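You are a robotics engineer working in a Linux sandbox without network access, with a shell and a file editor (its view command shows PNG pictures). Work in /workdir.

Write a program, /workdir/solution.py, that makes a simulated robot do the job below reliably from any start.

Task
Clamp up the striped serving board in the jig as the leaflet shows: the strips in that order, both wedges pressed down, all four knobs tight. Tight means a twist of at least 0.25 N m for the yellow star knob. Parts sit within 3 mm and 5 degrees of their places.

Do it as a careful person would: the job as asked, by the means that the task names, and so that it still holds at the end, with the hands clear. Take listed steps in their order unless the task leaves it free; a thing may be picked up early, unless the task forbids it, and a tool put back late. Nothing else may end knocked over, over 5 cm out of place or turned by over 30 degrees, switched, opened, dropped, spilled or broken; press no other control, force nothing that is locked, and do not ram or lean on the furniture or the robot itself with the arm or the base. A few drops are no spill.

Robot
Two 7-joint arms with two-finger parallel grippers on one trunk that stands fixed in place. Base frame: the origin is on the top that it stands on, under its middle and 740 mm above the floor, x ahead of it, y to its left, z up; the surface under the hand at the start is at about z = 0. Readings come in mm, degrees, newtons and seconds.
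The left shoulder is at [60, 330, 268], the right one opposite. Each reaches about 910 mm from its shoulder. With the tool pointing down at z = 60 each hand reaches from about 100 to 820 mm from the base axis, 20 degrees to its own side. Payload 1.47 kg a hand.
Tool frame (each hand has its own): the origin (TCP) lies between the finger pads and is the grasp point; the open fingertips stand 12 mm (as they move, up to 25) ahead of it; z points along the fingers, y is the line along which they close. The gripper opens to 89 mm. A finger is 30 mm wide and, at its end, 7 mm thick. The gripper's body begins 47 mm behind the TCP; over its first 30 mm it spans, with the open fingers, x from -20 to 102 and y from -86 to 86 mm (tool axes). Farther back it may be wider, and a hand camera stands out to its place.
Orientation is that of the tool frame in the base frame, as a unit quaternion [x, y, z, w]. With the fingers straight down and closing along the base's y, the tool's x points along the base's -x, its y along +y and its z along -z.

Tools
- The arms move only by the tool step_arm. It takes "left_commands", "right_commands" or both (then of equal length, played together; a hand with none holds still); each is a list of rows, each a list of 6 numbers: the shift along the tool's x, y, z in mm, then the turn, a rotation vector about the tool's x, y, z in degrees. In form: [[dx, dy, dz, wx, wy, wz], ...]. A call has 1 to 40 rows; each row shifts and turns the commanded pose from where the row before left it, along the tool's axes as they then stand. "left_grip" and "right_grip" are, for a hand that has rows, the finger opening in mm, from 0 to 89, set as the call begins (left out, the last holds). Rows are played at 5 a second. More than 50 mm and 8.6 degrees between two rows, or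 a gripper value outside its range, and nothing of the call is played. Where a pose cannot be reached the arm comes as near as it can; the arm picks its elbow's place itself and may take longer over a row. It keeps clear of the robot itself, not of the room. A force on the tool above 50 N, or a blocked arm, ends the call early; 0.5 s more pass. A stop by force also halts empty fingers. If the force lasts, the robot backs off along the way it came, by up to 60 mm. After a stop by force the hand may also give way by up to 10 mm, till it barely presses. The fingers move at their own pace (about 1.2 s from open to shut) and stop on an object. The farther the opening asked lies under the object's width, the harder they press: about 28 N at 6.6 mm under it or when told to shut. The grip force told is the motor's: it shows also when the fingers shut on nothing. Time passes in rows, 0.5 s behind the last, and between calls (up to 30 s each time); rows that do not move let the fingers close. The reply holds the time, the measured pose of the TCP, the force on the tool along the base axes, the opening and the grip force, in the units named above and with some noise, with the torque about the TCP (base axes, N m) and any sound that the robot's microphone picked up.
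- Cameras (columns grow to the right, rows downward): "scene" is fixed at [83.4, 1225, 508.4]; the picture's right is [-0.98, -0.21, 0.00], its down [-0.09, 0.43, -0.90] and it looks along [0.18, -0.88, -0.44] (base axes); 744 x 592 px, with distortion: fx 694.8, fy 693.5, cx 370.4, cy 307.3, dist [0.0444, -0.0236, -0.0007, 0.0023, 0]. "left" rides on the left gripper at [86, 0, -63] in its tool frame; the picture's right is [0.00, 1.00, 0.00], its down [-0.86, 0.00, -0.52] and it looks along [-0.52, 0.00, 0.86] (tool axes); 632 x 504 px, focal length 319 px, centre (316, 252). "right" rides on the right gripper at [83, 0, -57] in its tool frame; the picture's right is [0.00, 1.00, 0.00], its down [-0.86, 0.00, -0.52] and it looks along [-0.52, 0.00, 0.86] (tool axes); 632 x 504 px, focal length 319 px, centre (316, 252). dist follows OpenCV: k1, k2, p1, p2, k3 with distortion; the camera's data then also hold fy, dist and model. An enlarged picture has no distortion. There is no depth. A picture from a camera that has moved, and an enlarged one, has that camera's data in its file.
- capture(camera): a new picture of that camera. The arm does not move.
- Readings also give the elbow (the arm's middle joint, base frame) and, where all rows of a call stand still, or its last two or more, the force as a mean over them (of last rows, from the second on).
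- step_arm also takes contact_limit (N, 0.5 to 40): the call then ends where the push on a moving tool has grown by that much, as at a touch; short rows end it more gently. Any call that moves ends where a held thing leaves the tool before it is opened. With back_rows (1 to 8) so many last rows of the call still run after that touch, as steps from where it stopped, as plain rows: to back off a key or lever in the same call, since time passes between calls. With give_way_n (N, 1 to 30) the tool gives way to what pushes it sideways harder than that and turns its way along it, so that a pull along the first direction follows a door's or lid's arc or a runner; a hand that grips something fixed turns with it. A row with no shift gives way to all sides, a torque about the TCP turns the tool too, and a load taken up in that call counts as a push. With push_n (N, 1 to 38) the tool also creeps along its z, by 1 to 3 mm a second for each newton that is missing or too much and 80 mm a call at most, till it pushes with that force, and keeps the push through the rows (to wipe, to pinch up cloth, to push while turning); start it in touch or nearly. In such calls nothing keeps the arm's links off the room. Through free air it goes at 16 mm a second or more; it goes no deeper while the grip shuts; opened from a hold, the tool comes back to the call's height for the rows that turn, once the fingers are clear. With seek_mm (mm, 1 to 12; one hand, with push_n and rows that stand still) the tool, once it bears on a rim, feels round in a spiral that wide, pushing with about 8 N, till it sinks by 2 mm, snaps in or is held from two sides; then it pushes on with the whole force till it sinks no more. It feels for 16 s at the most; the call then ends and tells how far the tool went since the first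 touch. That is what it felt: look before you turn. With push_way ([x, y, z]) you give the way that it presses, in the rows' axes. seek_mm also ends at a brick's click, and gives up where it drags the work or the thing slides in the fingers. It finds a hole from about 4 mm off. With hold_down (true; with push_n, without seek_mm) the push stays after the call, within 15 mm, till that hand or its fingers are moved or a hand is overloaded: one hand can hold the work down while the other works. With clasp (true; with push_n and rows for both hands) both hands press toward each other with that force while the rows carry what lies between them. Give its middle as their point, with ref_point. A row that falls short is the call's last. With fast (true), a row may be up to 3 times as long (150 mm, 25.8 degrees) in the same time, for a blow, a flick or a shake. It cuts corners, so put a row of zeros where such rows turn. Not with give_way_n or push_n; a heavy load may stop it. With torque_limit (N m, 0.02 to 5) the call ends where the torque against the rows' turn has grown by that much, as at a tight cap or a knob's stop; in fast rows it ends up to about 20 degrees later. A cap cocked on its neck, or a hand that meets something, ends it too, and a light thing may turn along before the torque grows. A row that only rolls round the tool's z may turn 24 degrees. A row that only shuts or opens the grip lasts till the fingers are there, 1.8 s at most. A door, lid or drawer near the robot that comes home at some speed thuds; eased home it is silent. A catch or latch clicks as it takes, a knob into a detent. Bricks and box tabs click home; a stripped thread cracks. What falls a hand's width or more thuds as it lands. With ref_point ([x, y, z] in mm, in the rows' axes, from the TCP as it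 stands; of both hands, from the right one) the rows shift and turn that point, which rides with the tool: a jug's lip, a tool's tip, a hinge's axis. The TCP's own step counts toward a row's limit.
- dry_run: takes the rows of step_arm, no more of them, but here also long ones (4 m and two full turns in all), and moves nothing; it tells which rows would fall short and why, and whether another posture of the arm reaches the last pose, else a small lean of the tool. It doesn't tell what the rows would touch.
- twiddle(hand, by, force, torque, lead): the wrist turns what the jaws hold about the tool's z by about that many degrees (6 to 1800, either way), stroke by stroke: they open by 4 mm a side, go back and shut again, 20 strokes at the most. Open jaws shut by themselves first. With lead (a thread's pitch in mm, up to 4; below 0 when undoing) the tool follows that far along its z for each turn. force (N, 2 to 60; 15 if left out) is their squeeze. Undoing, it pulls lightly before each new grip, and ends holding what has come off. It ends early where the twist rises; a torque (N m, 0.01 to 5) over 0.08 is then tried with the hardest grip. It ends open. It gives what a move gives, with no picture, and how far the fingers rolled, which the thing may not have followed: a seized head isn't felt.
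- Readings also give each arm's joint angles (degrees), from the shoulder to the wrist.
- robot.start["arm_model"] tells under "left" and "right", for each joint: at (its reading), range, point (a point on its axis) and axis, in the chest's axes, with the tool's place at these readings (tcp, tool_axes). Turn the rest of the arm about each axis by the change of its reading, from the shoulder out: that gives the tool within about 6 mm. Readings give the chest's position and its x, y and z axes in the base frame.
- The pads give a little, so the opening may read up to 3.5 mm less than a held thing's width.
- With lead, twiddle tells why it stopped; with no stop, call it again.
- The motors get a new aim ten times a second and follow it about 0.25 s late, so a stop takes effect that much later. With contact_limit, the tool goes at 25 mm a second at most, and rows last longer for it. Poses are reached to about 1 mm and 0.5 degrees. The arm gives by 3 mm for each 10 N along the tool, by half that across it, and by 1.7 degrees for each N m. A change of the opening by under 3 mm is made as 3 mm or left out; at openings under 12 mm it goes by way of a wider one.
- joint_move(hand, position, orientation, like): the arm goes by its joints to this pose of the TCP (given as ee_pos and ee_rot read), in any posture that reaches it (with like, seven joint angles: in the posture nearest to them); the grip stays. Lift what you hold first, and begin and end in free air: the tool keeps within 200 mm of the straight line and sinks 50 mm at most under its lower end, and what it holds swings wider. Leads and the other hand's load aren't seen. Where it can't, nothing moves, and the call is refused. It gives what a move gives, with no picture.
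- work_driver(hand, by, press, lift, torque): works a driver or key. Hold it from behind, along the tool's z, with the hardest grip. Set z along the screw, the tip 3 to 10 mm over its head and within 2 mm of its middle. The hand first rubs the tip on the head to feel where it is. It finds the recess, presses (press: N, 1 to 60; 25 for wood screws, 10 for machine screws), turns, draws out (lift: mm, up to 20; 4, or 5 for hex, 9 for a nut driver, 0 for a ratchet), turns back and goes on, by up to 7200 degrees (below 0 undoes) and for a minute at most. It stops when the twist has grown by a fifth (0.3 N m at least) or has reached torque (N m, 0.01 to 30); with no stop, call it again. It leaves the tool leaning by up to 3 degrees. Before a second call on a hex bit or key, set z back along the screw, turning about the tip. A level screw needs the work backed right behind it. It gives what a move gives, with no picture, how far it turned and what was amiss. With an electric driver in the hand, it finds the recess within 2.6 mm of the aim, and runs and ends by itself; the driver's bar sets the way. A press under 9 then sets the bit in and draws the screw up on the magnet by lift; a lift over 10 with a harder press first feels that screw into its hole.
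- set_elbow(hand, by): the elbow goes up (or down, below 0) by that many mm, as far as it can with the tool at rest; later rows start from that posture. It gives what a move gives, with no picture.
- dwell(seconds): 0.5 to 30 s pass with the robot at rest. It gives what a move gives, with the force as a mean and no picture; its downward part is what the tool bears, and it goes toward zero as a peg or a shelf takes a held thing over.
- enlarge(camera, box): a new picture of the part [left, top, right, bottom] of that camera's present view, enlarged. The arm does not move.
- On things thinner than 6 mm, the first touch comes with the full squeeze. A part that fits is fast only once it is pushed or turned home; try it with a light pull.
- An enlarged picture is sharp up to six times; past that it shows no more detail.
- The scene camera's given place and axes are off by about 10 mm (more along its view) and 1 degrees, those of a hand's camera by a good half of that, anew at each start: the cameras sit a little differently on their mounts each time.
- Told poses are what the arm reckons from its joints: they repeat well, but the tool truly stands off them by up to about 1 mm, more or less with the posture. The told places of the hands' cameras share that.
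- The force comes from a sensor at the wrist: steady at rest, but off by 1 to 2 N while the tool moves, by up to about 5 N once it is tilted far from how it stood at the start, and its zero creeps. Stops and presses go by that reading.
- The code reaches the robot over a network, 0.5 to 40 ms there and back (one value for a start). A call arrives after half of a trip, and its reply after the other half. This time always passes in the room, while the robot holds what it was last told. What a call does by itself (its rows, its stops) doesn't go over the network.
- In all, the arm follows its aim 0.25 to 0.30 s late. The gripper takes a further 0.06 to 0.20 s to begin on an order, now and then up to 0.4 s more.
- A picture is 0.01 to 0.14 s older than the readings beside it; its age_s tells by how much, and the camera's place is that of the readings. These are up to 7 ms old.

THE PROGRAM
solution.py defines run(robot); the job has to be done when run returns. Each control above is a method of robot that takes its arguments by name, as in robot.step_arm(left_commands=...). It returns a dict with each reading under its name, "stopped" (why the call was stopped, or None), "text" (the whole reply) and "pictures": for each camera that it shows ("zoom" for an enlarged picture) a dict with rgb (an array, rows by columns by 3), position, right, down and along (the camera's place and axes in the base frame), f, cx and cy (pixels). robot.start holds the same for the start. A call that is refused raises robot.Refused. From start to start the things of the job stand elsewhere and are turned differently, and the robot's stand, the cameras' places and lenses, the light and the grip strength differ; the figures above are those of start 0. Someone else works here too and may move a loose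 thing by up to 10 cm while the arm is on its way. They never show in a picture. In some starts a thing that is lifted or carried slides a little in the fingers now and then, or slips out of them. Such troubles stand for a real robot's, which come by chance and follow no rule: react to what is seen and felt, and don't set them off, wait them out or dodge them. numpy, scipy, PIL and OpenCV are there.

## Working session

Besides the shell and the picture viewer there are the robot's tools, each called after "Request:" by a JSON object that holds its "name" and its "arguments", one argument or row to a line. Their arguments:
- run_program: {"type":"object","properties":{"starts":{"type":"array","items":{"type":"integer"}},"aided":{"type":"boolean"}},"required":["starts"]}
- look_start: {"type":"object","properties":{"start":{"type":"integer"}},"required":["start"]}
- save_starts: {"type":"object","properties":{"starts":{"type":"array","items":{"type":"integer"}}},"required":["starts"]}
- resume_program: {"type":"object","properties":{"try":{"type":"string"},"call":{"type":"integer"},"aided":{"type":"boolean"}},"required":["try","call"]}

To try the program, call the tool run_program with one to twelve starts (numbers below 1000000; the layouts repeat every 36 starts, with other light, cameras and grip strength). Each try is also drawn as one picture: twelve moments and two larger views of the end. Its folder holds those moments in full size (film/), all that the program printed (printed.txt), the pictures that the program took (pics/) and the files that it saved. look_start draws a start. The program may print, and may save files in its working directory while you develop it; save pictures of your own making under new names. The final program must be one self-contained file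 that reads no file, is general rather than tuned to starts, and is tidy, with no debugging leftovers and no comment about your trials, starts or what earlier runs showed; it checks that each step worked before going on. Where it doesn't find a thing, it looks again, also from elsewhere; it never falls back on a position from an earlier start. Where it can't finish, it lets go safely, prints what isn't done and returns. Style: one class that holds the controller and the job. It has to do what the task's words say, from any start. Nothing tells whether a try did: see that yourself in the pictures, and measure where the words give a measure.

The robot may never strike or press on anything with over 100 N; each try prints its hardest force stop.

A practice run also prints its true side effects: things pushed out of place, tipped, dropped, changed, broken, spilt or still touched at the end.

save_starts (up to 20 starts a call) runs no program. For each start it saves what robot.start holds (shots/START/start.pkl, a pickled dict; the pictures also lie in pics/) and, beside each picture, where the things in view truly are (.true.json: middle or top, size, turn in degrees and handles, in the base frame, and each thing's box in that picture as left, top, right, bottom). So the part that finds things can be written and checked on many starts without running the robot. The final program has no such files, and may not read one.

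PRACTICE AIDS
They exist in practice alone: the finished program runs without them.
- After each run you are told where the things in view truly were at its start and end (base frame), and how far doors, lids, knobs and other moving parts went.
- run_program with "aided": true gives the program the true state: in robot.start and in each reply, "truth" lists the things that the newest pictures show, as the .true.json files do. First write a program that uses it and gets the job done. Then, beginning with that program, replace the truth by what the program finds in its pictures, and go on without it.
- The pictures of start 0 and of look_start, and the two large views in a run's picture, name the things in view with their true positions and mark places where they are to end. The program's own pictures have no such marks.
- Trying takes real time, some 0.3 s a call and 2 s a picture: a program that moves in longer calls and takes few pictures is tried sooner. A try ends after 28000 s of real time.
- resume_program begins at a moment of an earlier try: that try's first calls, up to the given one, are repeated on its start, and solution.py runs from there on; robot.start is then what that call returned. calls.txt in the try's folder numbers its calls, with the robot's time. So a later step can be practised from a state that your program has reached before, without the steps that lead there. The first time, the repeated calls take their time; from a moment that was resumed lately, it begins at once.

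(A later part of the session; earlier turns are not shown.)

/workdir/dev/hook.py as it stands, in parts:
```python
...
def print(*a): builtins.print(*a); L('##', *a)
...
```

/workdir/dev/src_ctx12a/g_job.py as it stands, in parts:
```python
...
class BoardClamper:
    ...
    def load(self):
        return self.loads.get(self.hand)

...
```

```bash
cd /workdir; sed -n 1507,1597p runs/040_start48/log.txt | cut -c1-260
```

```text
==== Starting a knob ((96, -108),) call 1186
   plan ('knob', array([553.4, 169.3,  14.7]), 'right', 6.9, 'direct', array([  -7.3,   -5.3,   25.3,   55.6, -171.2,   -0. ]))
1187 2114/2725 r step grip<take<take<fetch 1 {'right_grip': 47.60570215255609} p [274.6, 246.9, 157.2] F [0.2, 0.0, -0.3] T0.03,0.05,-0.03 o 46.0 q [74 31 -6 85  4 62 66]  
1188 2119/2728 r join swing<travel<take<take 0  p [544.0, 177.9, 138.8] F [0.3, 0.1, -0.6] T-0.01,0.06,-0.04 o 46.0 q [  47   60    1   39   -7   81 -115]  
1189 2120/2729 r step reach<travel<take<take 3  p [542.4, 177.7, 92.9] F [0.3, -0.2, -0.5] T0.04,0.06,-0.04 o 46.0 q [  47   59    1   47   -8   74 -114]  
1190 2121/2729 r dwel look<look<take<take 0 {'seconds': 0.5} p [542.5, 177.8, 93.4] F [0.2, -0.2, -0.5] T0.03,0.06,-0.04 o 46.0 q [  47   59    1   47   -8   74 -114]  
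1191 LOOK take new
   fit take knob 0.78 0.80 [ 1.1  0.5 -0.1 -0.3 -0.  -2.6]
1192 2122/2731 r step reach<take<take<fetch 2  p [543.6, 176.7, 77.6] F [0.1, -0.3, -0.5] T0.05,0.04,-0.03 o 46.0 q [  48   60   -1   49   -5   71 -116]  
1193 2123/2732 r step feel<take<take<fetch 4 {'contact_limit': 6} p [542.8, 176.7, 63.8] F [0.3, -0.2, -0.5] T0.04,0.05,-0.04 o 46.0 q [  48   60   -1   50   -5   69 -115]  
1194 2127/2734 r step feel<take<take<fetch 14 {'contact_limit': 6} p [542.2, 173.8, 37.6] F [0.2, 0.0, -0.5] T0.01,0.05,-0.03 o 46.0 q [  48   61    0   53   -5   66 -115]  
   feel -0.8
1195 2128/2736 r step grip<take<take<fetch 1 {'right_grip': 27.5} p [542.3, 173.9, 37.7] F [0.3, 0.0, -0.3] T-0.01,0.06,-0.03 o 37.6 q [  48   61    0   53   -5   66 -115]  
   take [  -9.    -0.    24.6   55.6 -171.1   -0. ]
1196 2129/2739 r step reach<lift<fetch<start_knob 4  p [541.9, 173.9, 92.8] F [0.6, 0.0, -0.9] T0.01,0.11,-0.04 o 37.6 q [  48   58    0   50   -6   72 -115]  
1197 2130/2741 r step reach<travel<hover<fetch 3  p [542.0, 173.5, 122.2] F [0.4, -0.4, -1.0] T0.06,0.06,-0.04 o 37.6 q [  48   57    0   47   -6   76 -115]  
1198 2132/2743 r join swing<travel<hover<fetch 0  p [412.2, 150.7, 184.4] F [0.1, -0.1, -0.7] T0.03,0.04,-0.04 o 37.6 q [  55   27    0   87   -2   66 -126]  
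1199 2134/2745 r join swing<travel<hover<fetch 0  p [269.2, 50.9, 184.5] F [0.3, 0.0, -0.7] T0.02,0.06,-0.03 o 37.6 q [  55   -3    5  128    0   55 -137]  
1200 2135/2746 r dwel look<look<hover<fetch 0 {'seconds': 0.5} p [269.3, 51.0, 184.4] F [0.3, 0.0, -0.7] T0.01,0.07,-0.03 o 37.6 q [  55   -3    5  128    0   55 -137]  
1201 LOOK hover fetch
   track_jig (True, array([-0.2,  0.3,  0. ]))
1202 2136/2748 r join swing<travel<start_knob 0  p [271.2, 48.7, 156.5] F [0.2, 0.3, -1.0] T-0.04,0.06,-0.04 o 37.6 q [  55   -1    5  131    0   50 -155]  
1203 2137/2750 r step reach<travel<start_knob 3  p [270.1, 48.7, 126.3] F [-0.1, -0.1, -0.6] T0.02,0.01,-0.03 o 37.6 q [  55    1    5  133    0   45 -155]  
1204 2138/2751 r step feel<start_knob 3 {'contact_limit': 4} p [271.3, 48.8, 119.8] F [0.2, -0.1, -0.7] T0.03,0.06,-0.04 o 37.6 q [  55    2    5  133    0   44 -156]  
1205 2141/2755 r step feel<start_knob 17 {'contact_limit': 4} p [271.0, 48.6, 112.3] F [0.3, -0.2, -0.3] T0.00,0.10,-0.04 o 37.6 q [  55    3    5  133    0   43 -156] stopped in row 10 (right hand): the force on the tool changed by as much as was asked; the c
   feel 8.0
1206 2149/2785 r step roll<start_knob 36 {'push_n': 5} p [281.2, 45.1, 99.4] F [-0.2, -3.0, 3.6] T0.01,-0.07,0.01 o 36.1 q [ 63   5  -4 134   0  40 130]  
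1207 2151/2793 r step start_knob 8 {'contact_limit': 4} p [281.3, 45.0, 104.9] F [1.7, -2.3, -1.9] T-0.04,0.00,-0.04 o 36.1 q [ 63   4  -4 134   0  41 130]  
1208 2152/2795 r step reach<travel<hover<start_knob 4  p [281.2, 45.7, 166.1] F [0.3, 0.0, -0.6] T0.01,0.07,-0.03 o 36.1 q [ 63  -2  -3 130   0  51 130]  
1209 2153/2796 r dwel look<look<hover<start_knob 0 {'seconds': 0.5} p [281.0, 45.6, 165.7] F [0.2, -0.2, -0.7] T0.05,0.06,-0.04 o 36.1 q [ 63  -2  -3 130   0  51 130]  
1210 LOOK hover start_knob
   track_jig (False, array([0., 0., 0.]))
1211 2158/2804 r join swing<travel<look_at<refind_jig 0  p [381.4, 65.6, 219.1] F [0.2, 0.0, -0.5] T0.03,0.06,-0.01 o 36.1 q [ 48  -4  -3 132  45  34 -79]  
1212 2159/2805 r dwel look<look<look_at<refind_jig 0 {'seconds': 0.5} p [381.3, 65.8, 219.0] F [0.3, -0.1, -0.5] T0.04,0.06,-0.01 o 36.1 q [ 48  -4  -3 132  45  34 -79]  
1213 LOOK look_at refind_jig
   track_jig (True, array([-0.4,  0.2, -0.2]))
1214 2164/2813 r join swing<travel<hover<start_knob 0  p [281.5, 45.9, 164.6] F [0.2, -0.7, -0.6] T0.09,0.07,-0.03 o 36.1 q [ 49  -1   9 129   0  52 130]  
1215 2171/2823 r join swing<travel<start_knob 0  p [273.3, 49.7, 156.2] F [0.1, 0.0, -0.7] T0.01,0.05,-0.04 o 36.1 q [  49   -1   10  130    0   50 -156]  
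1216 2172/2824 r step reach<travel<start_knob 3  p [273.4, 49.4, 126.4] F [0.2, -0.2, -0.6] T0.05,0.06,-0.04 o 36.1 q [  49    1   11  133    0   45 -155]  
1217 2173/2826 r step feel<start_knob 3 {'contact_limit': 4} p [273.4, 49.5, 119.9] F [0.0, 0.0, -0.4] T0.02,0.03,-0.03 o 36.1 q [  49    2   11  133    0   44 -156]  
1218 2177/2833 r step feel<start_knob 17 {'contact_limit': 4} p [273.3, 49.1, 107.9] F [0.0, -0.2, 0.3] T0.01,0.05,-0.04 o 36.1 q [  49    3   11  134   -1   42 -155] stopped in row 15 (right hand): the force on the tool changed by as much as was asked; the co
   feel 3.7
1219 2184/2862 r step roll<start_knob 36 {'push_n': 5} p [284.5, 47.4, 107.8] F [1.6, -0.5, 4.1] T0.01,-0.04,-0.04 o 36.1 q [ 59   4   0 133   0  41 131]  
1220 2187/2866 r step start_knob 8 {'contact_limit': 4} p [283.3, 46.0, 113.5] F [0.0, -0.1, -0.7] T0.03,0.03,-0.04 o 36.1 q [ 59   3   0 133   0  43 131]  
1221 2188/2868 r step reach<travel<hover<start_knob 4  p [283.6, 45.9, 173.1] F [0.1, 0.0, -0.5] T0.01,0.04,-0.04 o 36.1 q [ 59  -2   0 128   0  53 131]  
1222 2189/2870 r dwel look<look<hover<start_knob 0 {'seconds': 0.5} p [283.5, 45.9, 172.8] F [0.0, 0.1, -0.6] T0.00,0.03,-0.04 o 36.1 q [ 59  -2   0 128   0  53 131]  
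1223 LOOK hover start_knob
   track_jig (False, array([ 0.,  0., -0.]))
1224 2194/2878 r join swing<travel<look_at<refind_jig 0  p [381.5, 66.5, 218.6] F [0.1, 0.1, -0.5] T0.02,0.04,-0.03 o 36.1 q [ 46  -4  -2 132  45  34 -79]  
1225 2195/2879 r dwel look<look<look_at<refind_jig 0 {'seconds': 0.5} p [381.3, 66.6, 218.7] F [0.2, 0.1, -0.3] T0.01,0.05,-0.02 o 36.1 q [ 46  -4  -2 132  45  34 -79]  
1226 LOOK look_at refind_jig
   track_jig (True, array([ 0.1, -0. ,  0.2]))
1227 2200/2887 r join swing<travel<hover<start_knob 0  p [284.0, 45.5, 173.6] F [0.1, 0.1, -0.7] T0.00,0.05,-0.04 o 36.1 q [ 45  -2  13 128   0  53 129]  
1228 2206/2897 r join swing<travel<start_knob 0  p [268.1, 48.9, 155.8] F [0.3, 0.2, -0.5] T-0.02,0.08,-0.03 o 36.1 q [  48   -1   12  131    0   50 -156]  
1229 2208/2899 r step reach<travel<start_knob 3  p [269.4, 48.7, 126.5] F [0.1, 0.0, -0.6] T0.02,0.05,-0.04 o 36.1 q [  48    1   13  133    0   45 -155]  
1230 2209/2900 r step feel<start_knob 3 {'contact_limit': 4} p [269.5, 48.6, 120.2] F [0.2, 0.0, -0.4] T0.01,0.06,-0.03 o 36.1 q [  48    2   13  134    0   43 -155]  
1231 2212/2907 r step feel<start_knob 17 {'contact_limit': 4} p [268.5, 49.0, 108.0] F [0.0, -0.4, 0.3] T0.04,0.05,-0.03 o 36.1 q [  48    3   13  134   -1   41 -154] stopped in row 16 (right hand): the force on the tool changed by as much as was asked; the co
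   feel 3.7
1232 2220/2939 r step roll<start_knob 36 {'push_n': 5} p [280.2, 47.8, 108.1] F [2.0, 0.6, 4.8] T0.06,0.03,-0.04 o 36.1 q [ 58   4   1 134   0  41 131]  
1233 2221/2942 r step start_knob 8 {'contact_limit': 4} p [279.0, 46.4, 108.2] F [0.3, 0.2, 0.3] T0.02,0.05,-0.03 o 36.1 q [ 58   3   1 134   0  41 131] stopped in row 3 (right hand): the force on the tool changed by as much as was asked; the commanded pose no
1234 2222/2944 r step grip<start_knob 1 {'right_grip': 45.5} p [278.7, 46.0, 107.8] F [0.3, 0.0, -0.2] T0.03,0.08,-0.04 o 45.1 q [ 58   3   1 134   0  42 131]  
==== Running a knob down ((96, -108), 1400) call 1234
1235 2224/2946 r step reach<travel<hover<round_knob 4  p [279.3, 46.3, 168.4] F [-0.1, -0.2, -0.6] T0.03,0.02,-0.04 o 45.1 q [ 57  -2   2 129   0  52 130]  
1236 2230/2950 r join swing<travel<hover<round_knob 0  p [278.5, 53.9, 181.5] F [0.1, 0.0, -0.6] T0.02,0.04,-0.04 o 45.1 q [  56   -2    3  127    0   54 -156]  
1237 2231/2951 r dwel look<look<hover<round_knob 0 {'seconds': 0.5} p [278.5, 54.0, 181.5] F [0.0, 0.0, -0.7] T0.02,0.03,-0.04 o 45.1 q [  56   -2    3  127    0   54 -156]  
1238 LOOK hover round_knob
   track_jig (True, array([ 0.5,  0. , -0.2]))
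1239 2232/2952 r step grip<round_knob<run_down 1 {'right_grip': 46.0} p [278.5, 54.0, 181.5] F [0.1, -0.2, -0.5] T0.05,0.05,-0.04 o 45.1 q [  56   -2    3  127    0   54 -156]  
1240 2233/2953 r step reach<round_knob<run_down 3  p [278.0, 54.7, 140.0] F [0.1, -0.2, -0.1] T0.04,0.05,-0.04 o 45.1 q [  56    1    3  130    0   47 -156]  
1241 2237/2955 r step feel<round_knob<run_down 16 {'contact_limit': 6} p [278.3, 54.9, 111.9] F [0.2, 0.3, -0.3] T-0.03,0.06,-0.03 o 45.1 q [  56    4    4  132    0   43 -156]  
   feel -0.0
1242 2238/2958 r step grip<run_down 1 {'right_grip': 26.0} p [278.5, 54.0, 112.3] F [0.4, -2.5, 0.7] T-0.10,0.00,-0.03 o 31.7 q [  56    4    4  132    0   43 -155]  
## Running a knob down: the fingers didn't shut on the knob.
1243 2239/2960 r step grip<recover 1 {'right_grip': 39.7} p [278.2, 54.4, 112.3] F [-0.1, -0.2, -0.3] T0.04,0.02,-0.04 o 39.6 q [  56    4    4  132    0   43 -155]  
1244 2240/2961 r step recover 3  p [278.0, 54.6, 149.7] F [0.1, 0.0, -0.5] T0.02,0.06,-0.04 o 39.6 q [  56    0    4  129    0   49 -156]  
1245 2242/2963 r join swing<travel<look_at<look_over 0  p [314.7, 51.2, 297.9] F [0.7, 0.0, -0.7] T0.02,0.19,-0.03 o 39.6 q [  48    6    0   97   14   89 -133]  
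1246 2244/2964 r step grip<look_at<look_over<scan 1 {'right_grip': 89.0} p [315.1, 51.2, 298.3] F [0.2, 0.0, -0.4] T0.02,0.08,-0.04 o 88.9 q [  48    6    0   97   14   90 -133]  
1247 2245/2964 r dwel look<look<look_at<look_over 0 {'seconds': 0.5} p [315.1, 51.2, 298.3] F [0.3, 0.0, -0.5] T0.02,0.10,-0.03 o 88.9 q [  48    6    0   97   14   90 -133]  
1248 LOOK look_at look_over
1249 2246/2967 r join swing<travel<hover<round_knob 0  p [277.4, 54.0, 181.8] F [0.3, 0.2, -0.6] T-0.01,0.07,-0.03 o 88.9 q [  53   -2    6  127    0   54 -156]  
1250 2248/2967 r dwel look<look<hover<round_knob 0 {'seconds': 0.5} p [277.7, 54.0, 181.8] F [0.3, 0.2, -0.6] T-0.02,0.06,-0.04 o 88.9 q [  53   -2    6  127    0   54 -156]  
1251 LOOK hover round_knob
   track_jig (True, array([-0.1, -0.5,  0.1]))
1252 2249/2969 r step grip<round_knob<run_down 1 {'right_grip': 46.0} p [277.7, 54.0, 181.8] F [0.3, 0.2, -0.6] T-0.01,0.07,-0.03 o 46.0 q [  53   -2    6  127    0   54 -156]  
1253 2250/2970 r step reach<round_knob<run_down 3  p [278.1, 54.2, 139.9] F [0.2, -0.2, -0.4] T0.05,0.06,-0.03 o 46.0 q [  53    1    7  130    0   47 -156]  
1254 2254/2972 r step feel<round_knob<run_down 15 {'contact_limit': 6} p [278.2, 53.8, 111.7] F [0.1, -0.1, -0.2] T0.03,0.05,-0.03 o 46.0 q [  53    4    7  132    0   43 -155]  
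   feel -0.3
1255 2255/2973 r step grip<run_down 1 {'right_grip': 26.0} p [278.2, 53.8, 111.7] F [0.2, -0.1, -0.2] T0.03,0.06,-0.03 o 26.0 q [  53    4    7  132    0   43 -155]  
## Running a knob down: the fingers didn't shut on the knob.
1256 2256/2973 r step grip<recover 1 {'right_grip': 34.0} p [278.2, 53.8, 111.7] F [0.2, 0.0, -0.2] T0.03,0.05,-0.04 o 34.1 q [  53    4    7  132    0   43 -155]  
1257 2257/2974 r step recover 3  p [277.6, 54.2, 150.2] F [0.1, 0.1, -0.4] T0.00,0.04,-0.03 o 34.1 q [  52    0    7  130    0   49 -156]  
```

```bash
cd /workdir; cat dev/sv.py | head -30; python3 dev/sv.py runs/040_start78 /tmp/a.jpg 3 0.8 1169 1172 1176 1187 1204 1224; python3 dev/sv.py runs/040_start48 /tmp/b.jpg 3 0.8 1191 1201 1210 1223 1238 1248; cat src/c_things.py
```

```text
"""sv.py run out cols scale n... : logged views with the model drawn in"""
exec(open('/workdir/dev/off.py').read())
def logged(run,n):
    d=pickle.load(open(f'{run}/v/{n:04d}.pkl','rb')); rgb=cv2.imread(f'{run}/v/{n:04d}.png')[...,::-1].copy()
    return make_view(dict(rgb=rgb,f=319.2,cx=316,cy=252),d['tool'],d['mount'],d['opening']),d
if __name__=='__main__':
    run,out,cols,sc=sys.argv[1],sys.argv[2],int(sys.argv[3]),float(sys.argv[4]); ims=[]
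    ns=[int(a) for a in sys.argv[5:]] or sorted(int(f[-8:-4]) for f in glob.glob(run+'/v/*.pkl'))
    for n in ns:
        v,d=logged(run,n); P=[(KINDS[k],T) for k,T in d['loose']+d['placed']]
        if d['load']: P.append((KINDS[d['load'][0]],v.tool@d['load'][1]))
        im=draw(v,P,2)
        if d['jig'] is not None:
            for u in (project(v,moved(d['jig'],SCREWS))+.5)*2-.5: cv2.circle(im,tuple(int(x) for x in np.clip(u,-99,9999)),3,(255,0,255),-1)
        im=cv2.resize(im,None,fx=sc/2,fy=sc/2,interpolation=cv2.INTER_AREA); cv2.putText(im,f"{n} {d['who']}",(4,14),0,.5,(255,0,255)); ims.append(im)
    while len(ims)%cols: ims.append(ims[0]*0)
    cv2.imwrite(out,np.vstack([np.hstack(ims[i:i+cols]) for i in range(0,len(ims),cols)]))


# ---------------------------------------------------------------- the jig and the parts

# The jig's frame lies on the table under its middle, with y toward the fixed fence.
FLOOR, FENCE, BOARD, STUD_TOP, PITCH = 28.0, 93.0, 53.0, 79.0, 1.25
SCREWS = np.array([(x, y, 50.5) for x in (-135, 0, 135) for y in (-108, 108)])
STUDS = [(x, y) for x in (-96, 96) for y in (-108, 108)]
GUIDES = (-50, 50)
JIG = ([block((-150, 150), (-123, 123), (0, FLOOR))]
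       + [block((-150, 150), (s * FENCE, s * 123), (FLOOR, 50.5)) for s in (-1, 1)]
       + [block((s * 128, s * 140), (-FENCE, FENCE), (FLOOR, 38)) for s in (-1, 1)]
       + [block((x - 18, x + 18), (-FENCE, -79), (FLOOR, 58)) for x in GUIDES]
       + [block((x - 4, x + 4), (y - 4, y + 4), (50, STUD_TOP)) for x, y in STUDS])
TABLE = block((-1200, 1200), (-1200, 1200), (-500, 0))
# The hands keep off what lies past the table's ends, as seen from the jig, and past its far edge.
BEYOND = ([block((150, 1200), (s * 720, s * 1200), (0, 320)) for s in (-1, 1)]
          + [block((820, 1200), (-1200, 1200), (0, 900))])


def ring(radii, angles, z):
    angles = np.radians(angles)
    return np.c_[radii * np.cos(angles), radii * np.sin(angles), np.full(len(angles), z)]


def knob_solids():
    """The hub and five lobes, one of them along y."""
    spread = np.arange(-36, 37, 12)
    radii = 18.2 + 1.6 * np.cos(np.radians(5 * spread))
    solids = [np.vstack([ring(10.5, np.arange(0, 360, 30), z) for z in (-11, -3)])]
    for lobe in range(90, 450, 72):
        levels = [ring(radii * share, lobe + spread, z)
                  for share, z in ((1, -3), (1, 9), (0.9, 11))]
        solids.append(np.vstack(levels + [(0, 0, -3), (0, 0, 11)]))
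    return solids


def stack_planes(solids):
    """The planes of several convex solids, repeated to one length."""
    longest = max(map(len, solids))
    return np.array([np.resize(planes, (longest, 4)) for planes in solids])


def edge_samples(solids):
    """Points along the solids' edges with the edge's way and the normals of its two faces."""
    hulls, rows = [ConvexHull(solid) for solid in solids], []
    for hull in hulls:
        for face, (corner, neighbours) in enumerate(zip(hull.simplices, hull.neighbors)):
            for k, other in enumerate(neighbours):
                first, second = hull.equations[[face, other], :3]
                if other < face or first @ second > 0.999:
                    continue
                start, end = hull.points[np.delete(corner, k)]
                length = norm(end - start)
                count = max(1, round(length / (6 if length > 100 else 3)))
                rows += [(start + (end - start) * (i + 0.5) / count, (end - start) / length,
                          first, second) for i in range(count)]
    planes = stack_planes([np.unique(hull.equations.round(4), axis=0) for hull in hulls])
    rows = np.array(rows)
    outside = rows[:, 0] + 0.3 * (rows[:, 2] + rows[:, 3])
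    buried = (np.einsum("skj,nj->nsk", planes[..., :3], outside) + planes[..., 3] < 0).all(2).any(1)
    return rows[~buried], planes


def grasps(sections, holds, boxes):
    """Tool poses round each section (its frame closes along y), with widths and costs.

    A hold tells how far the pads stand aside, how far their tips pass the middle, and its cost.
    """
    rows, ways = [], list(product(range(0, 360, 15), holds, (0, 180)))
    for section, width, cost in sections:
        frames = np.array([section @ turn(y=angle) @ downward(camera)
                           @ shift(aside, 0, depth - fingertip(width))
                           for angle, (aside, depth, _), camera in ways])
        free = clearance(frames, hand_boxes(width + 8), boxes) > 1
        rows += [(frame, width, cost + hold[2])
                 for frame, (_, hold, _), good in zip(frames, ways, free) if good]
    return Record(**{name: np.array([row[k] for row in rows])
                     for k, name in enumerate(("frame", "width", "cost"))})


def landing_grasps(grips, landing, twins):
    """Which of the grasps can set their part down on the table in this landing."""
    tools = landing @ np.array(twins)[:, None] @ grips.frame
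    good = tools[..., 2, 2] < -0.56
    for width in np.unique(grips.width):
        points = np.vstack([corners(box) for box in hand_boxes(width + 7)])
        lowest = (tools[..., 2, :3] @ points.T).min(-1) + tools[..., 2, 3]
        good &= (lowest > 1.5) | (grips.width != width)
    return good.any(0)


def part_kind(name, colour, count, boxes, rests, twins, sections, solids=None, holds=None,
              landings=None):
    """Rests are the ways it can lie, the usual one first, and landings the ways to let it go.

    Twins are the turns that leave it the same.
    """
    solids = solids or [corners(box) for box in boxes]
    holds = holds or [(0, depth, (6 - depth) / 8) for depth in (6, 2, -2, -6)]
    points = np.vstack(solids)
    edges, planes = edge_samples(solids)
    rests, landings = ([raised(way, -moved(way, points)[:, 2].min()) for way in ways]
                       for ways in (rests, landings or rests))
    return Record(name=name, colour=colour, count=count, boxes=boxes, points=points, edges=edges,
                  planes=planes, twins=twins, grasps=grasps(sections, holds, boxes), rests=rests,
                  landings=landings, size=np.ptp(points, axis=0), long=np.ptp(points[:, 0]) > 200)


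def bar_kind(name, colour, count, length, width, height):
    box = shift(), np.array([length, width, height]) / 2
    sections = [(shift(x) @ turn(x=roll), across, abs(x) / 90)
                for x in (0, -45, 45, -80, 80) for roll, across in ((0, width), (90, height))]
    return part_kind(name, colour, count, [box], [shift(), turn(x=90)],
                     [shift(), turn(z=180), turn(x=180), turn(y=180)], sections)


CHERRY = bar_kind("cherry strip", "cherry", 2, 250, 24, 25)
NARROW = bar_kind("narrow maple strip", "maple", 2, 250, 14, 25)
WALNUT = bar_kind("walnut strip", "walnut", 2, 250, 18, 25)
WIDE = bar_kind("wide maple strip", "maple", 1, 250, 28, 25)
OAK = bar_kind("oak bar", "oak", 2, 248, 28, 18)
PRESSURE_BAR = part_kind(
    "pressure bar", "green", 1,
    [block((-125, 125), (-10, 10), (-12, 12)), block((-22.5, 22.5), (-7, 7), (12, 32))],
    [shift(), turn(x=90)], [shift(), turn(z=180)],
    [(shift(z=23), 14, 0)] + [(shift(x) @ turn(x=roll), across, 1) for x in (-60, 60)
                              for roll, across in ((0, 20), (90, 24))])
WEDGE = part_kind(
    "wedge", "red", 2,
    [block((-12, 12), (-11.5, 11.5), (0, 30)), block((-12, 12), (-7.3, 11.5), (-30, 0))],
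    [turn(x=82), turn(x=-90), turn(x=180), turn(y=90), turn(y=-90), shift()], [shift()],
    [(shift(0, 3, z) @ turn(z=90), 24, cost) for z, cost in ((14, 0), (20, 0.3), (0, 0.3))]
    + [(shift(0, 3, 0) @ turn(x=90), 60, 1)],
    [np.array([(x, y, z) for x in (-12, 12)
               for y, z in ((11.5, 30), (11.5, -30), (-3.1, -30), (-11.5, 30))])],
    landings=[turn(x=82), turn(x=90) @ turn(z=25), turn(x=90) @ turn(z=-25), turn(x=180),
              turn(x=-90), turn(y=90), turn(y=-90)])
# This turn swaps a wedge's flat and sloped faces; only the slant of its ends shows it.
FACE_ABOUT = shift(y=2.1) @ turn(x=4) @ turn(z=180) @ turn(x=-4) @ shift(y=-2.1)
KNOB = part_kind(
    "knob", "yellow", 4, post(0, 0, 18, (-3, 11)) + post(0, 0, 10.5, (-11, -3)),
    [turn(x=a) for a in (0, 90, -90, 180, 50, -50)], [turn(z=a) for a in range(0, 360, 72)],
    [(shift(z=3) @ turn(z=a + skew), 35.5 + skew / 18, skew / 5)
     for a in range(0, 360, 72) for skew in (0, 18)], knob_solids(),
    [(aside, depth, abs(aside) / 3 + (9 - depth) / 3) for aside in (0, -9, 9) for depth in (9, 5, 2)],
    [turn(x=a) for a in (0, 15, -15, 105, -105, 180)])
STAND = part_kind("wedge stand", "oak", 1, [block((-50, 50), (-22, 22), (-15, 15))],
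                  [shift()], [shift(), turn(z=180)], [])
PARTS = (CHERRY, NARROW, WALNUT, WIDE, OAK, PRESSURE_BAR, WEDGE, KNOB)
KINDS = PARTS + (STAND,)
STRIPS = (CHERRY, NARROW, WALNUT, WIDE, WALNUT, NARROW, CHERRY)


def lies_as(kind, frame, rest):
    """Whether a part lies on the table in this rest."""
    return any((abs((frame @ twin - rest)[2]) < (0.1, 0.1, 0.1, 4)).all() for twin in kind.twins)
```

View /tmp/a.jpg

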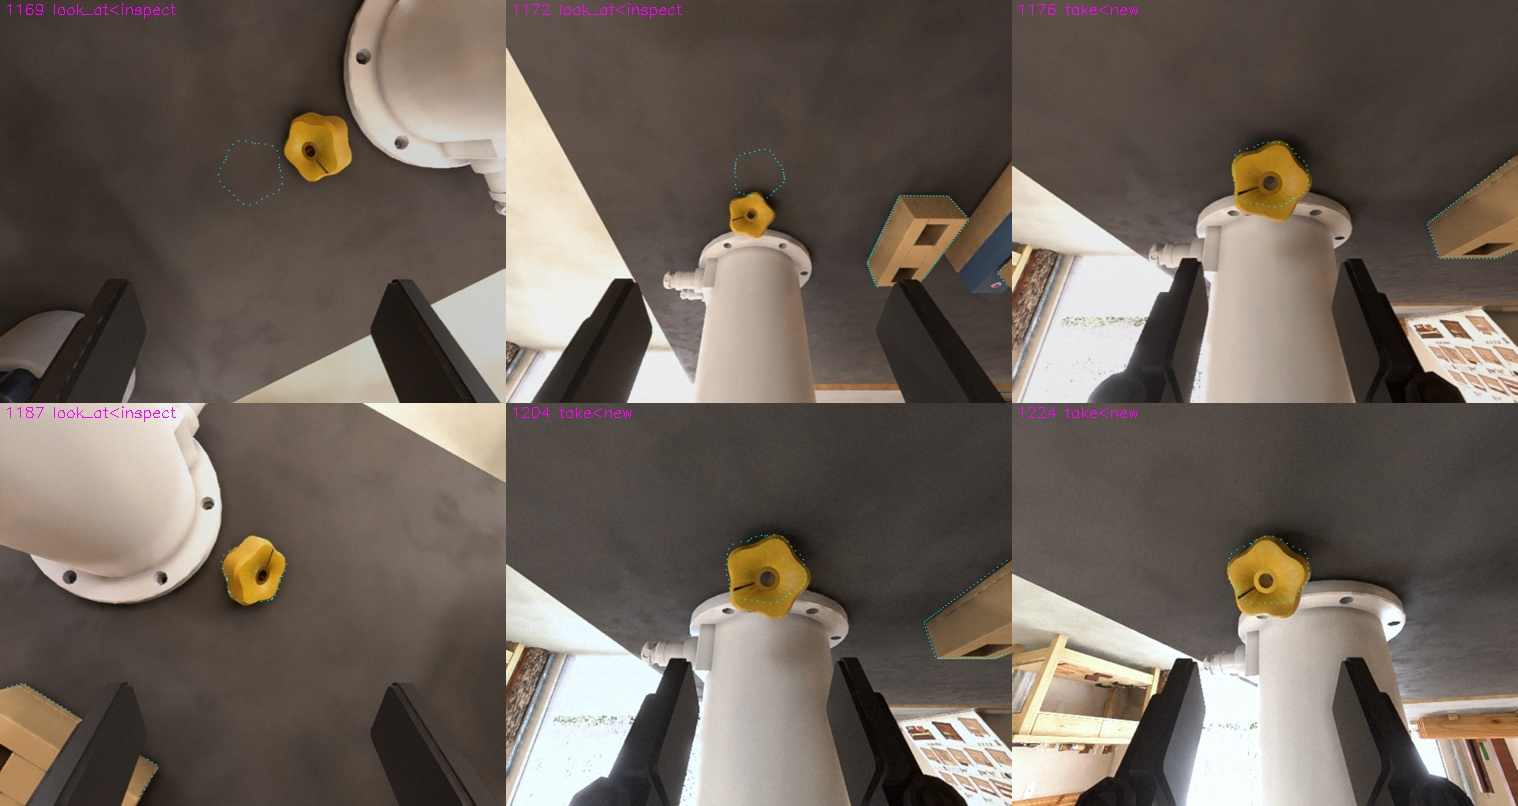

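View /tmp/b.jpg

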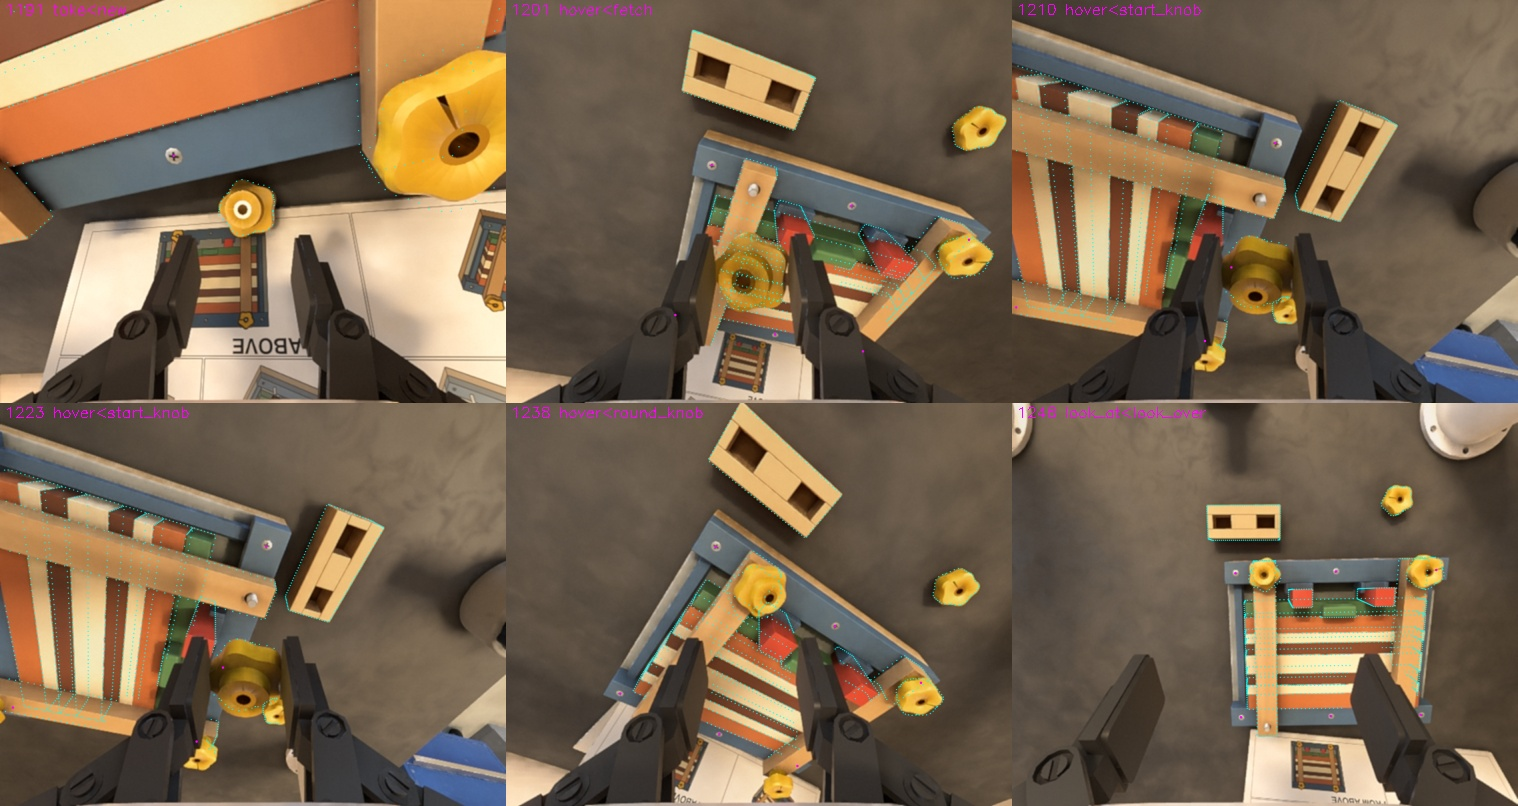

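```bash
cd /workdir; cat src/e_parts.py; python3 - <<'E'
import pickle
for run,ns in (('runs/040_start78',(1169,1172,1176,1204)),):
    for n in ns:
        d=pickle.load(open(f'{run}/v/{n:04d}.pkl','rb'))
        print(n,[t for t in d['truth'] if 'knob' in str(t.get('name'))][:4])
E
grep -n "inspect\|plan" runs/040_start48/log.txt | awk -F: '$1>1310 && $1<1510' | grep -v " step \| join \| dwel " | cut -c1-200
```

```text
# ---------------------------------------------------------------- seeing the parts

# How far a part may be off its guessed pose: shifts and turns in the base's axes.
LYING, ASLANT = (15, 15, 0.3, 0.2, 0.2, 10), (15, 15, 14, 8, 8, 10)
UPRIGHT = (15, 15, 2, 0.2, 0.2, 10)


def family(kind):
    return next(group for group in FAMILIES if kind.colour in group)


def silhouette(kind, frame, view, planes):
    """The outline's points that the view shows, their outward normals, and their share of all."""
    eye = moved(inv(frame), view.camera[:3, 3])
    points, way, first, second = kind.edges.transpose(1, 0, 2)
    sight = eye - points
    rim = (first * sight).sum(1) * (second * sight).sum(1) < 0
    points, normals = points[rim], np.cross(way[rim], sight[rim])
    normals = unit(normals) * np.sign((normals * (first + second)[rim]).sum(1))[:, None]
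    if len(kind.planes) > 1:
        beside = points + 0.5 * normals
        outer = ~hidden(eye, 2 * beside - eye, kind.planes)
        points, normals = points[outer], normals[outer]
    points, normals = moved(frame, points), normals @ frame[:3, :3].T
    shown = within(view, project(view, points), 5)
    beside = points + normals + 2 * unit(view.camera[:3, 3] - points)
    shown[shown] = ~hidden(view.camera[:3, 3], beside[shown], planes)
    return points[shown], normals[shown], shown.sum() / max(len(shown), 1)


def find_edges(kind, view, points, normals, reach):
    """For each outline point: how far out the picture has the edge, how clear, and mm a pixel."""
    pixel = moved(inv(view.camera), points)[:, 2:] / view.focal
    steps = np.linspace(-1, 1, 33)
    offsets = steps * np.maximum(reach, 3 * pixel)
    stride = np.maximum(pixel, reach / 16)

    def profile(image, strides):
        along = (offsets + strides * stride)[..., None] * normals[:, None]
        return sample(image, project(view, points[:, None] + along))

    like = view.like[family(kind)]
    drop = (np.maximum(profile(like, -1), profile(like, -2.5))
            - np.minimum(profile(like, 2.5), profile(like, 4))) / 255
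    inner, outer = profile(view.rgb, -0.7), profile(view.rgb, 0.7)
    change = norm(inner - outer, axis=2) / ((inner + outer).mean(2) + 120)
    strength = np.clip(drop, 0.02, 0.6) * change * np.exp(-steps ** 2 / 2)
    best = strength.argmax(1)
    weight = np.maximum(strength - 0.7 * strength.max(1, keepdims=True), 0) + 1e-12
    weight *= abs(np.arange(len(steps)) - best[:, None]) <= 4
    clear = np.clip(4 * drop[np.arange(len(best)), best] - 0.4, 0, 1)
    return np.average(offsets, 1, weight), clear, pixel[:, 0]


def fit_part(kind, frame, views, covers, reach, play=LYING):
    """Draws a part's outline onto the edges in the views; play is how far it may be off.

    Its score is high if edges pin it down every way, its agreement if none speak against it.
    """
    planes = [box_planes(own_hand(view) + covers) for view in views]
    total, stiffness, glare = np.zeros(6), 1 / np.array(play, float) ** 2, 0.3
    for span in [s for s in (14, 9, 6, 4, 2.5) if s <= reach] + [1.5, 1.5]:
        rows = []
        for view, screen in zip(views, planes):
            points, normals, _ = silhouette(kind, frame, view, screen)
            if len(points) > 3:
                lever = np.radians(np.cross(points - frame[:3, 3], normals))
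                rows.append((np.c_[normals, lever], *find_edges(kind, view, points, normals, span)))
        if not rows:
            return Record(kind=kind, frame=frame, score=0.0, agreement=0.0)
        slopes, offset, clear, pixel = (np.concatenate(column) for column in zip(*rows))
        left = offset - glare * pixel
        for width in (1, 0.4, 0.2):
            weight = clear / (1 + (left / np.maximum(width * span, 0.7 * pixel)) ** 2) / pixel ** 2
            step = np.linalg.solve(slopes.T * weight @ slopes + np.diag(stiffness),
                                   slopes.T * weight @ (offset - glare * pixel) - stiffness * total)
            glare = np.clip(np.median((offset - slopes @ step) / pixel), -0.3, 0.9)
            left = offset - glare * pixel - slopes @ step
        total += step
        frame = pose((turn(*step[3:]) @ frame)[:3, :3], frame[:3, 3] + step[:3])
    agree = clear * np.exp(-(left / (pixel + (0.25 if len(views) == 1 else 0.7))) ** 2 / 2)
    flat = slopes[:, :2]
    shown, agreed = flat.T @ flat + np.eye(2), flat.T * agree @ flat
    score, agreement = (np.sqrt(abs(np.linalg.eigvals(inv(shown) @ found)).min() * agree.mean())
                        for found in (agreed, agreed + np.eye(2)))
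    return Record(kind=kind, frame=frame, score=score, agreement=agreement)


def face_pixels(kind, frame, view, covers):
    """Pixels a little inside a part's outline."""
    points, normals, _ = silhouette(kind, frame, view, box_planes(own_hand(view) + covers))
    return project(view, points - 5 * normals)


def resemblance(kind, frame, views, covers):
    """How well a part's inside matches its kind, 0 to 1: its shade, and holes in oak bars only."""
    shades, holes = [], []
    for view in views:
        pixels = face_pixels(kind, frame, view, covers)[None]
        if pixels.size:
            shades.append(sample(view.like[kind.colour], pixels).mean() / 255)
        if kind in (OAK, WIDE) and abs(frame[2, 2]) > 0.8:
            top = np.sign(frame[2, 2]) * kind.size[2] / 2
            for end in (-1, 1):
                spots = moved(frame, [(end * x, 0, top) for x in (108, 96, 119)])
                pixels = project(view, spots)
                if within(view, pixels).all() and not hidden(
                        view.camera[:3, 3], spots, box_planes(own_hand(view) + covers)).any():
                    hole, *wood = sample(view.rgb, pixels[None])[0].mean(1)
                    holes.append((hole < 0.75 * min(wood)) == (kind is OAK))
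    return float(np.mean(holes or shades or [0]))


def sharpest_step(frame, view):
    """The sharpest change of shade along a bar's top, clear of the fingers; high if it ends early."""
    points = moved(frame, [(x, 0, 0) for x in range(-96, 97, 2)]) + (0, 0, 10)
    pixels = project(view, points)
    shown = (within(view, pixels, 5) & (abs(moved(inv(view.tool), points)[:, 0]) > 28)
             & ~hidden(view.camera[:3, 3], points, box_planes(own_hand(view))))
    shades = np.log(sample(cv2.GaussianBlur(view.rgb, (0, 0), 1), pixels[None])[0] + 20)
    shades -= 0.8 * shades.mean(1, keepdims=True)  # a shadow's edge is to count for little
    return (norm(shades[2:] - shades[:-2], axis=1) * (shown[2:] & shown[:-2])).max()


def blobs(view, group, covers):
    """Outlines of the patches of a colour family that no cover accounts for."""
    mask = np.uint8(view.like[group] > 127)
    paint_over(mask, view, covers, 0)
    mask = cv2.morphologyEx(mask, cv2.MORPH_OPEN, np.ones((5, 5), np.uint8))
    return [line[:, 0] for line in cv2.findContours(mask, cv2.RETR_EXTERNAL, cv2.CHAIN_APPROX_NONE)[0]]


def distinct(kind, frames):
    kept = []
    for frame in frames:
        if all(abs(frame - other @ twin).max() > 0.1 for other in kept for twin in kind.twins):
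            kept.append(frame)
    return kept


def guesses(kind, view, outline):
    """Frames in which a part of this kind, lying on the table, could make the outline."""
    frames = []
    for rest in kind.rests:
        size = np.ptp(moved(rest, kind.points), axis=0)
        middle, sides, yaw = cv2.minAreaRect(np.float32(onto(view, outline, size[2] / 2)[:, :2]))
        if not 0.55 * size[:2].max() < max(sides) < 2.3 * size[:2].max() or min(sides) < 8:
            continue
        for quarter in range(4):
            spare = (np.roll(sides, quarter) - size[:2]) / 2
            turned = shift(*middle) @ turn(z=yaw + 90 * quarter)
            if not kind.long:
                frames.append(turned @ rest)
            elif (sides[0] > sides[1]) == (quarter % 2 == 0):
                ways = [(-s, s) if abs(s) > limit else (0,) for s, limit in zip(spare, (10, 14))]
                frames += [turned @ shift(x, y) @ rest for x, y in product(*ways)]
    return distinct(kind, frames)


def heap_guesses(kind, view, spot, reach, covers):
    """Frames near a spot, the likeliest first, for a part that may lie aslant or on other things."""
    like = view.like[family(kind)].copy()
    paint_over(like, view, covers, 100)
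    found = []
    for rest, level in product(kind.rests, (0, 25, 52, 75)):
        length, width, height = np.ptp(moved(rest, kind.points), axis=0) / 2
        width = min(width, 14) if kind.long else width
        span = int(np.hypot(length, width)) + 20

        def footprint(x, y):
            beyond = np.maximum(abs(x) - length, y - width)
            return beyond < 0, (beyond > 5) & (beyond < 17)

        xs, ys = (np.arange(m - reach - span, m + reach + span, 3.0) for m in spot[:2])
        chart = sample(like, project(view, grid(xs, ys, level + height))) / 255
        score, frame = best_match(chart, xs, ys, span, footprint)
        turns = (product((0, 180), (0, -10, 10) if level else (0,)) if kind.long
                 else product(range(0, 360, 45), (0,)))
        found += [(score, raised(frame, level) @ turn(z=yaw) @ turn(y=pitch) @ rest)
                  for yaw, pitch in turns if score > 0.4]
    return distinct(kind, [frame for _, frame in sorted(found, key=lambda pair: -pair[0])])


def best_fit(choices, views, covers, play=LYING):
    """The best of several (kind, frame) guesses after fitting.

    Usual rests are a little favoured, and so are frames that neither float nor sink into things.
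    """
    fits = [fit_part(kind, frame, views, covers, 14, play) for kind, frame in choices]
    for fit in fits:
        fit.rank = fit.score
        if fit.score > 0.3:
            fit.rank += (0.25 * resemblance(fit.kind, fit.frame, views, covers)
                         + 0.1 * lies_as(fit.kind, fit.frame, fit.kind.rests[0]))
        if play is ASLANT:
            fit.rank -= min(abs(clearance(fit.frame, fit.kind.boxes, covers + [TABLE])[0]), 8) / 40
    return max(fits, key=lambda fit: fit.rank, default=Record(score=0.0))
1169 [{'name': 'yellow star knob', 'centre': [278.0, -251.0, 84.0], 'size': [38.0, 36.0, 22.0], 'yaw': -176.0, 'tilt': 0, 'foot_top_z': [73.0, 95.0]}, {'name': 'yellow star knob', 'centre': [275.0, -57.0, 83.0], 'size': [38.0, 36.0, 22.0], 'yaw': -111.0, 'tilt': 0, 'foot_top_z': [72.0, 94.0]}, {'name': 'yellow star knob', 'centre': [56.0, -237.0, 16.0], 'size': [38.0, 36.0, 22.0], 'yaw': -169.0, 'tilt': 50, 'foot_top_z': [-10.0, 41.0]}]
1172 [{'name': 'yellow star knob', 'centre': [278.0, -251.0, 84.0], 'size': [38.0, 36.0, 22.0], 'yaw': -176.0, 'tilt': 0, 'foot_top_z': [73.0, 95.0]}, {'name': 'yellow star knob', 'centre': [275.0, -57.0, 83.0], 'size': [38.0, 36.0, 22.0], 'yaw': -111.0, 'tilt': 0, 'foot_top_z': [72.0, 94.0]}, {'name': 'yellow star knob', 'centre': [56.0, -237.0, 16.0], 'size': [38.0, 36.0, 22.0], 'yaw': -169.0, 'tilt': 50, 'foot_top_z': [-10.0, 41.0]}]
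1176 [{'name': 'yellow star knob', 'centre': [278.0, -251.0, 84.0], 'size': [38.0, 36.0, 22.0], 'yaw': -176.0, 'tilt': 0, 'foot_top_z': [73.0, 95.0]}, {'name': 'yellow star knob', 'centre': [275.0, -57.0, 83.0], 'size': [38.0, 36.0, 22.0], 'yaw': -111.0, 'tilt': 0, 'foot_top_z': [72.0, 94.0]}, {'name': 'yellow star knob', 'centre': [56.0, -237.0, 16.0], 'size': [38.0, 36.0, 22.0], 'yaw': -169.0, 'tilt': 50, 'foot_top_z': [-10.0, 41.0]}]
1204 [{'name': 'yellow star knob', 'centre': [278.0, -251.0, 84.0], 'size': [38.0, 36.0, 22.0], 'yaw': -176.0, 'tilt': 0, 'foot_top_z': [73.0, 95.0]}, {'name': 'yellow star knob', 'centre': [275.0, -57.0, 83.0], 'size': [38.0, 36.0, 22.0], 'yaw': -111.0, 'tilt': 0, 'foot_top_z': [72.0, 94.0]}, {'name': 'yellow star knob', 'centre': [56.0, -237.0, 16.0], 'size': [38.0, 36.0, 22.0], 'yaw': -169.0, 'tilt': 50, 'foot_top_z': [-10.0, 41.0]}]
1322:1029 LOOK look_at inspect
1325:1032 LOOK look_at inspect
1326:   inspect STND(211,25,15) knob(101,200,11) knob(180,241,11) knob(495,247,90)
1327:   plan ('knob', array([494.8, 246.6,  90.1]), 'left', 0.0, 'direct', array([   0. ,    0. ,   18.3,  145.6, -105.8,   -0. ]))
1353:   plan ('knob', array([552.2, 168.3,  11. ]), 'left', 6.0, 'direct', array([   2.8,   -8.6,   22.3,  145.6, -105.8,   -0. ]))
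1357:1056 LOOK look_at inspect
1361:1060 LOOK look_at inspect
1362:   inspect STND(211,25,15) knob(101,200,11) knob(180,241,11) knob(553,169,15)
1363:   plan ('knob', array([101.4, 199.7,  11.4]), 'right', 4.7, array([340., -60.,  11.]), array([ -4. ,  -2.9,  21.6, -51.2, 157.5,   6.7]))
1392:   plan ('knob', array([340., -60.,  11.]), 'left', 0.6, 'direct', array([ -0. ,  -0. ,  18.3,  55.6, 171.2,   0. ]))
1404:1096 LOOK look_at inspect
1407:1099 LOOK look_at inspect
1408:   inspect STND(211,25,15) knob(180,241,11) knob(553,169,15) knob(340,-60,11)
1409:   plan ('knob', array([339.7, -60.4,  11.3]), 'left', 0.0, 'direct', array([   0. ,    0. ,   18.3,  145.6, -105.8,   -0. ]))
1508:   plan ('knob', array([553.4, 169.3,  14.7]), 'right', 6.9, 'direct', array([  -7.3,   -5.3,   25.3,   55.6, -171.2,   -0. ]))
```

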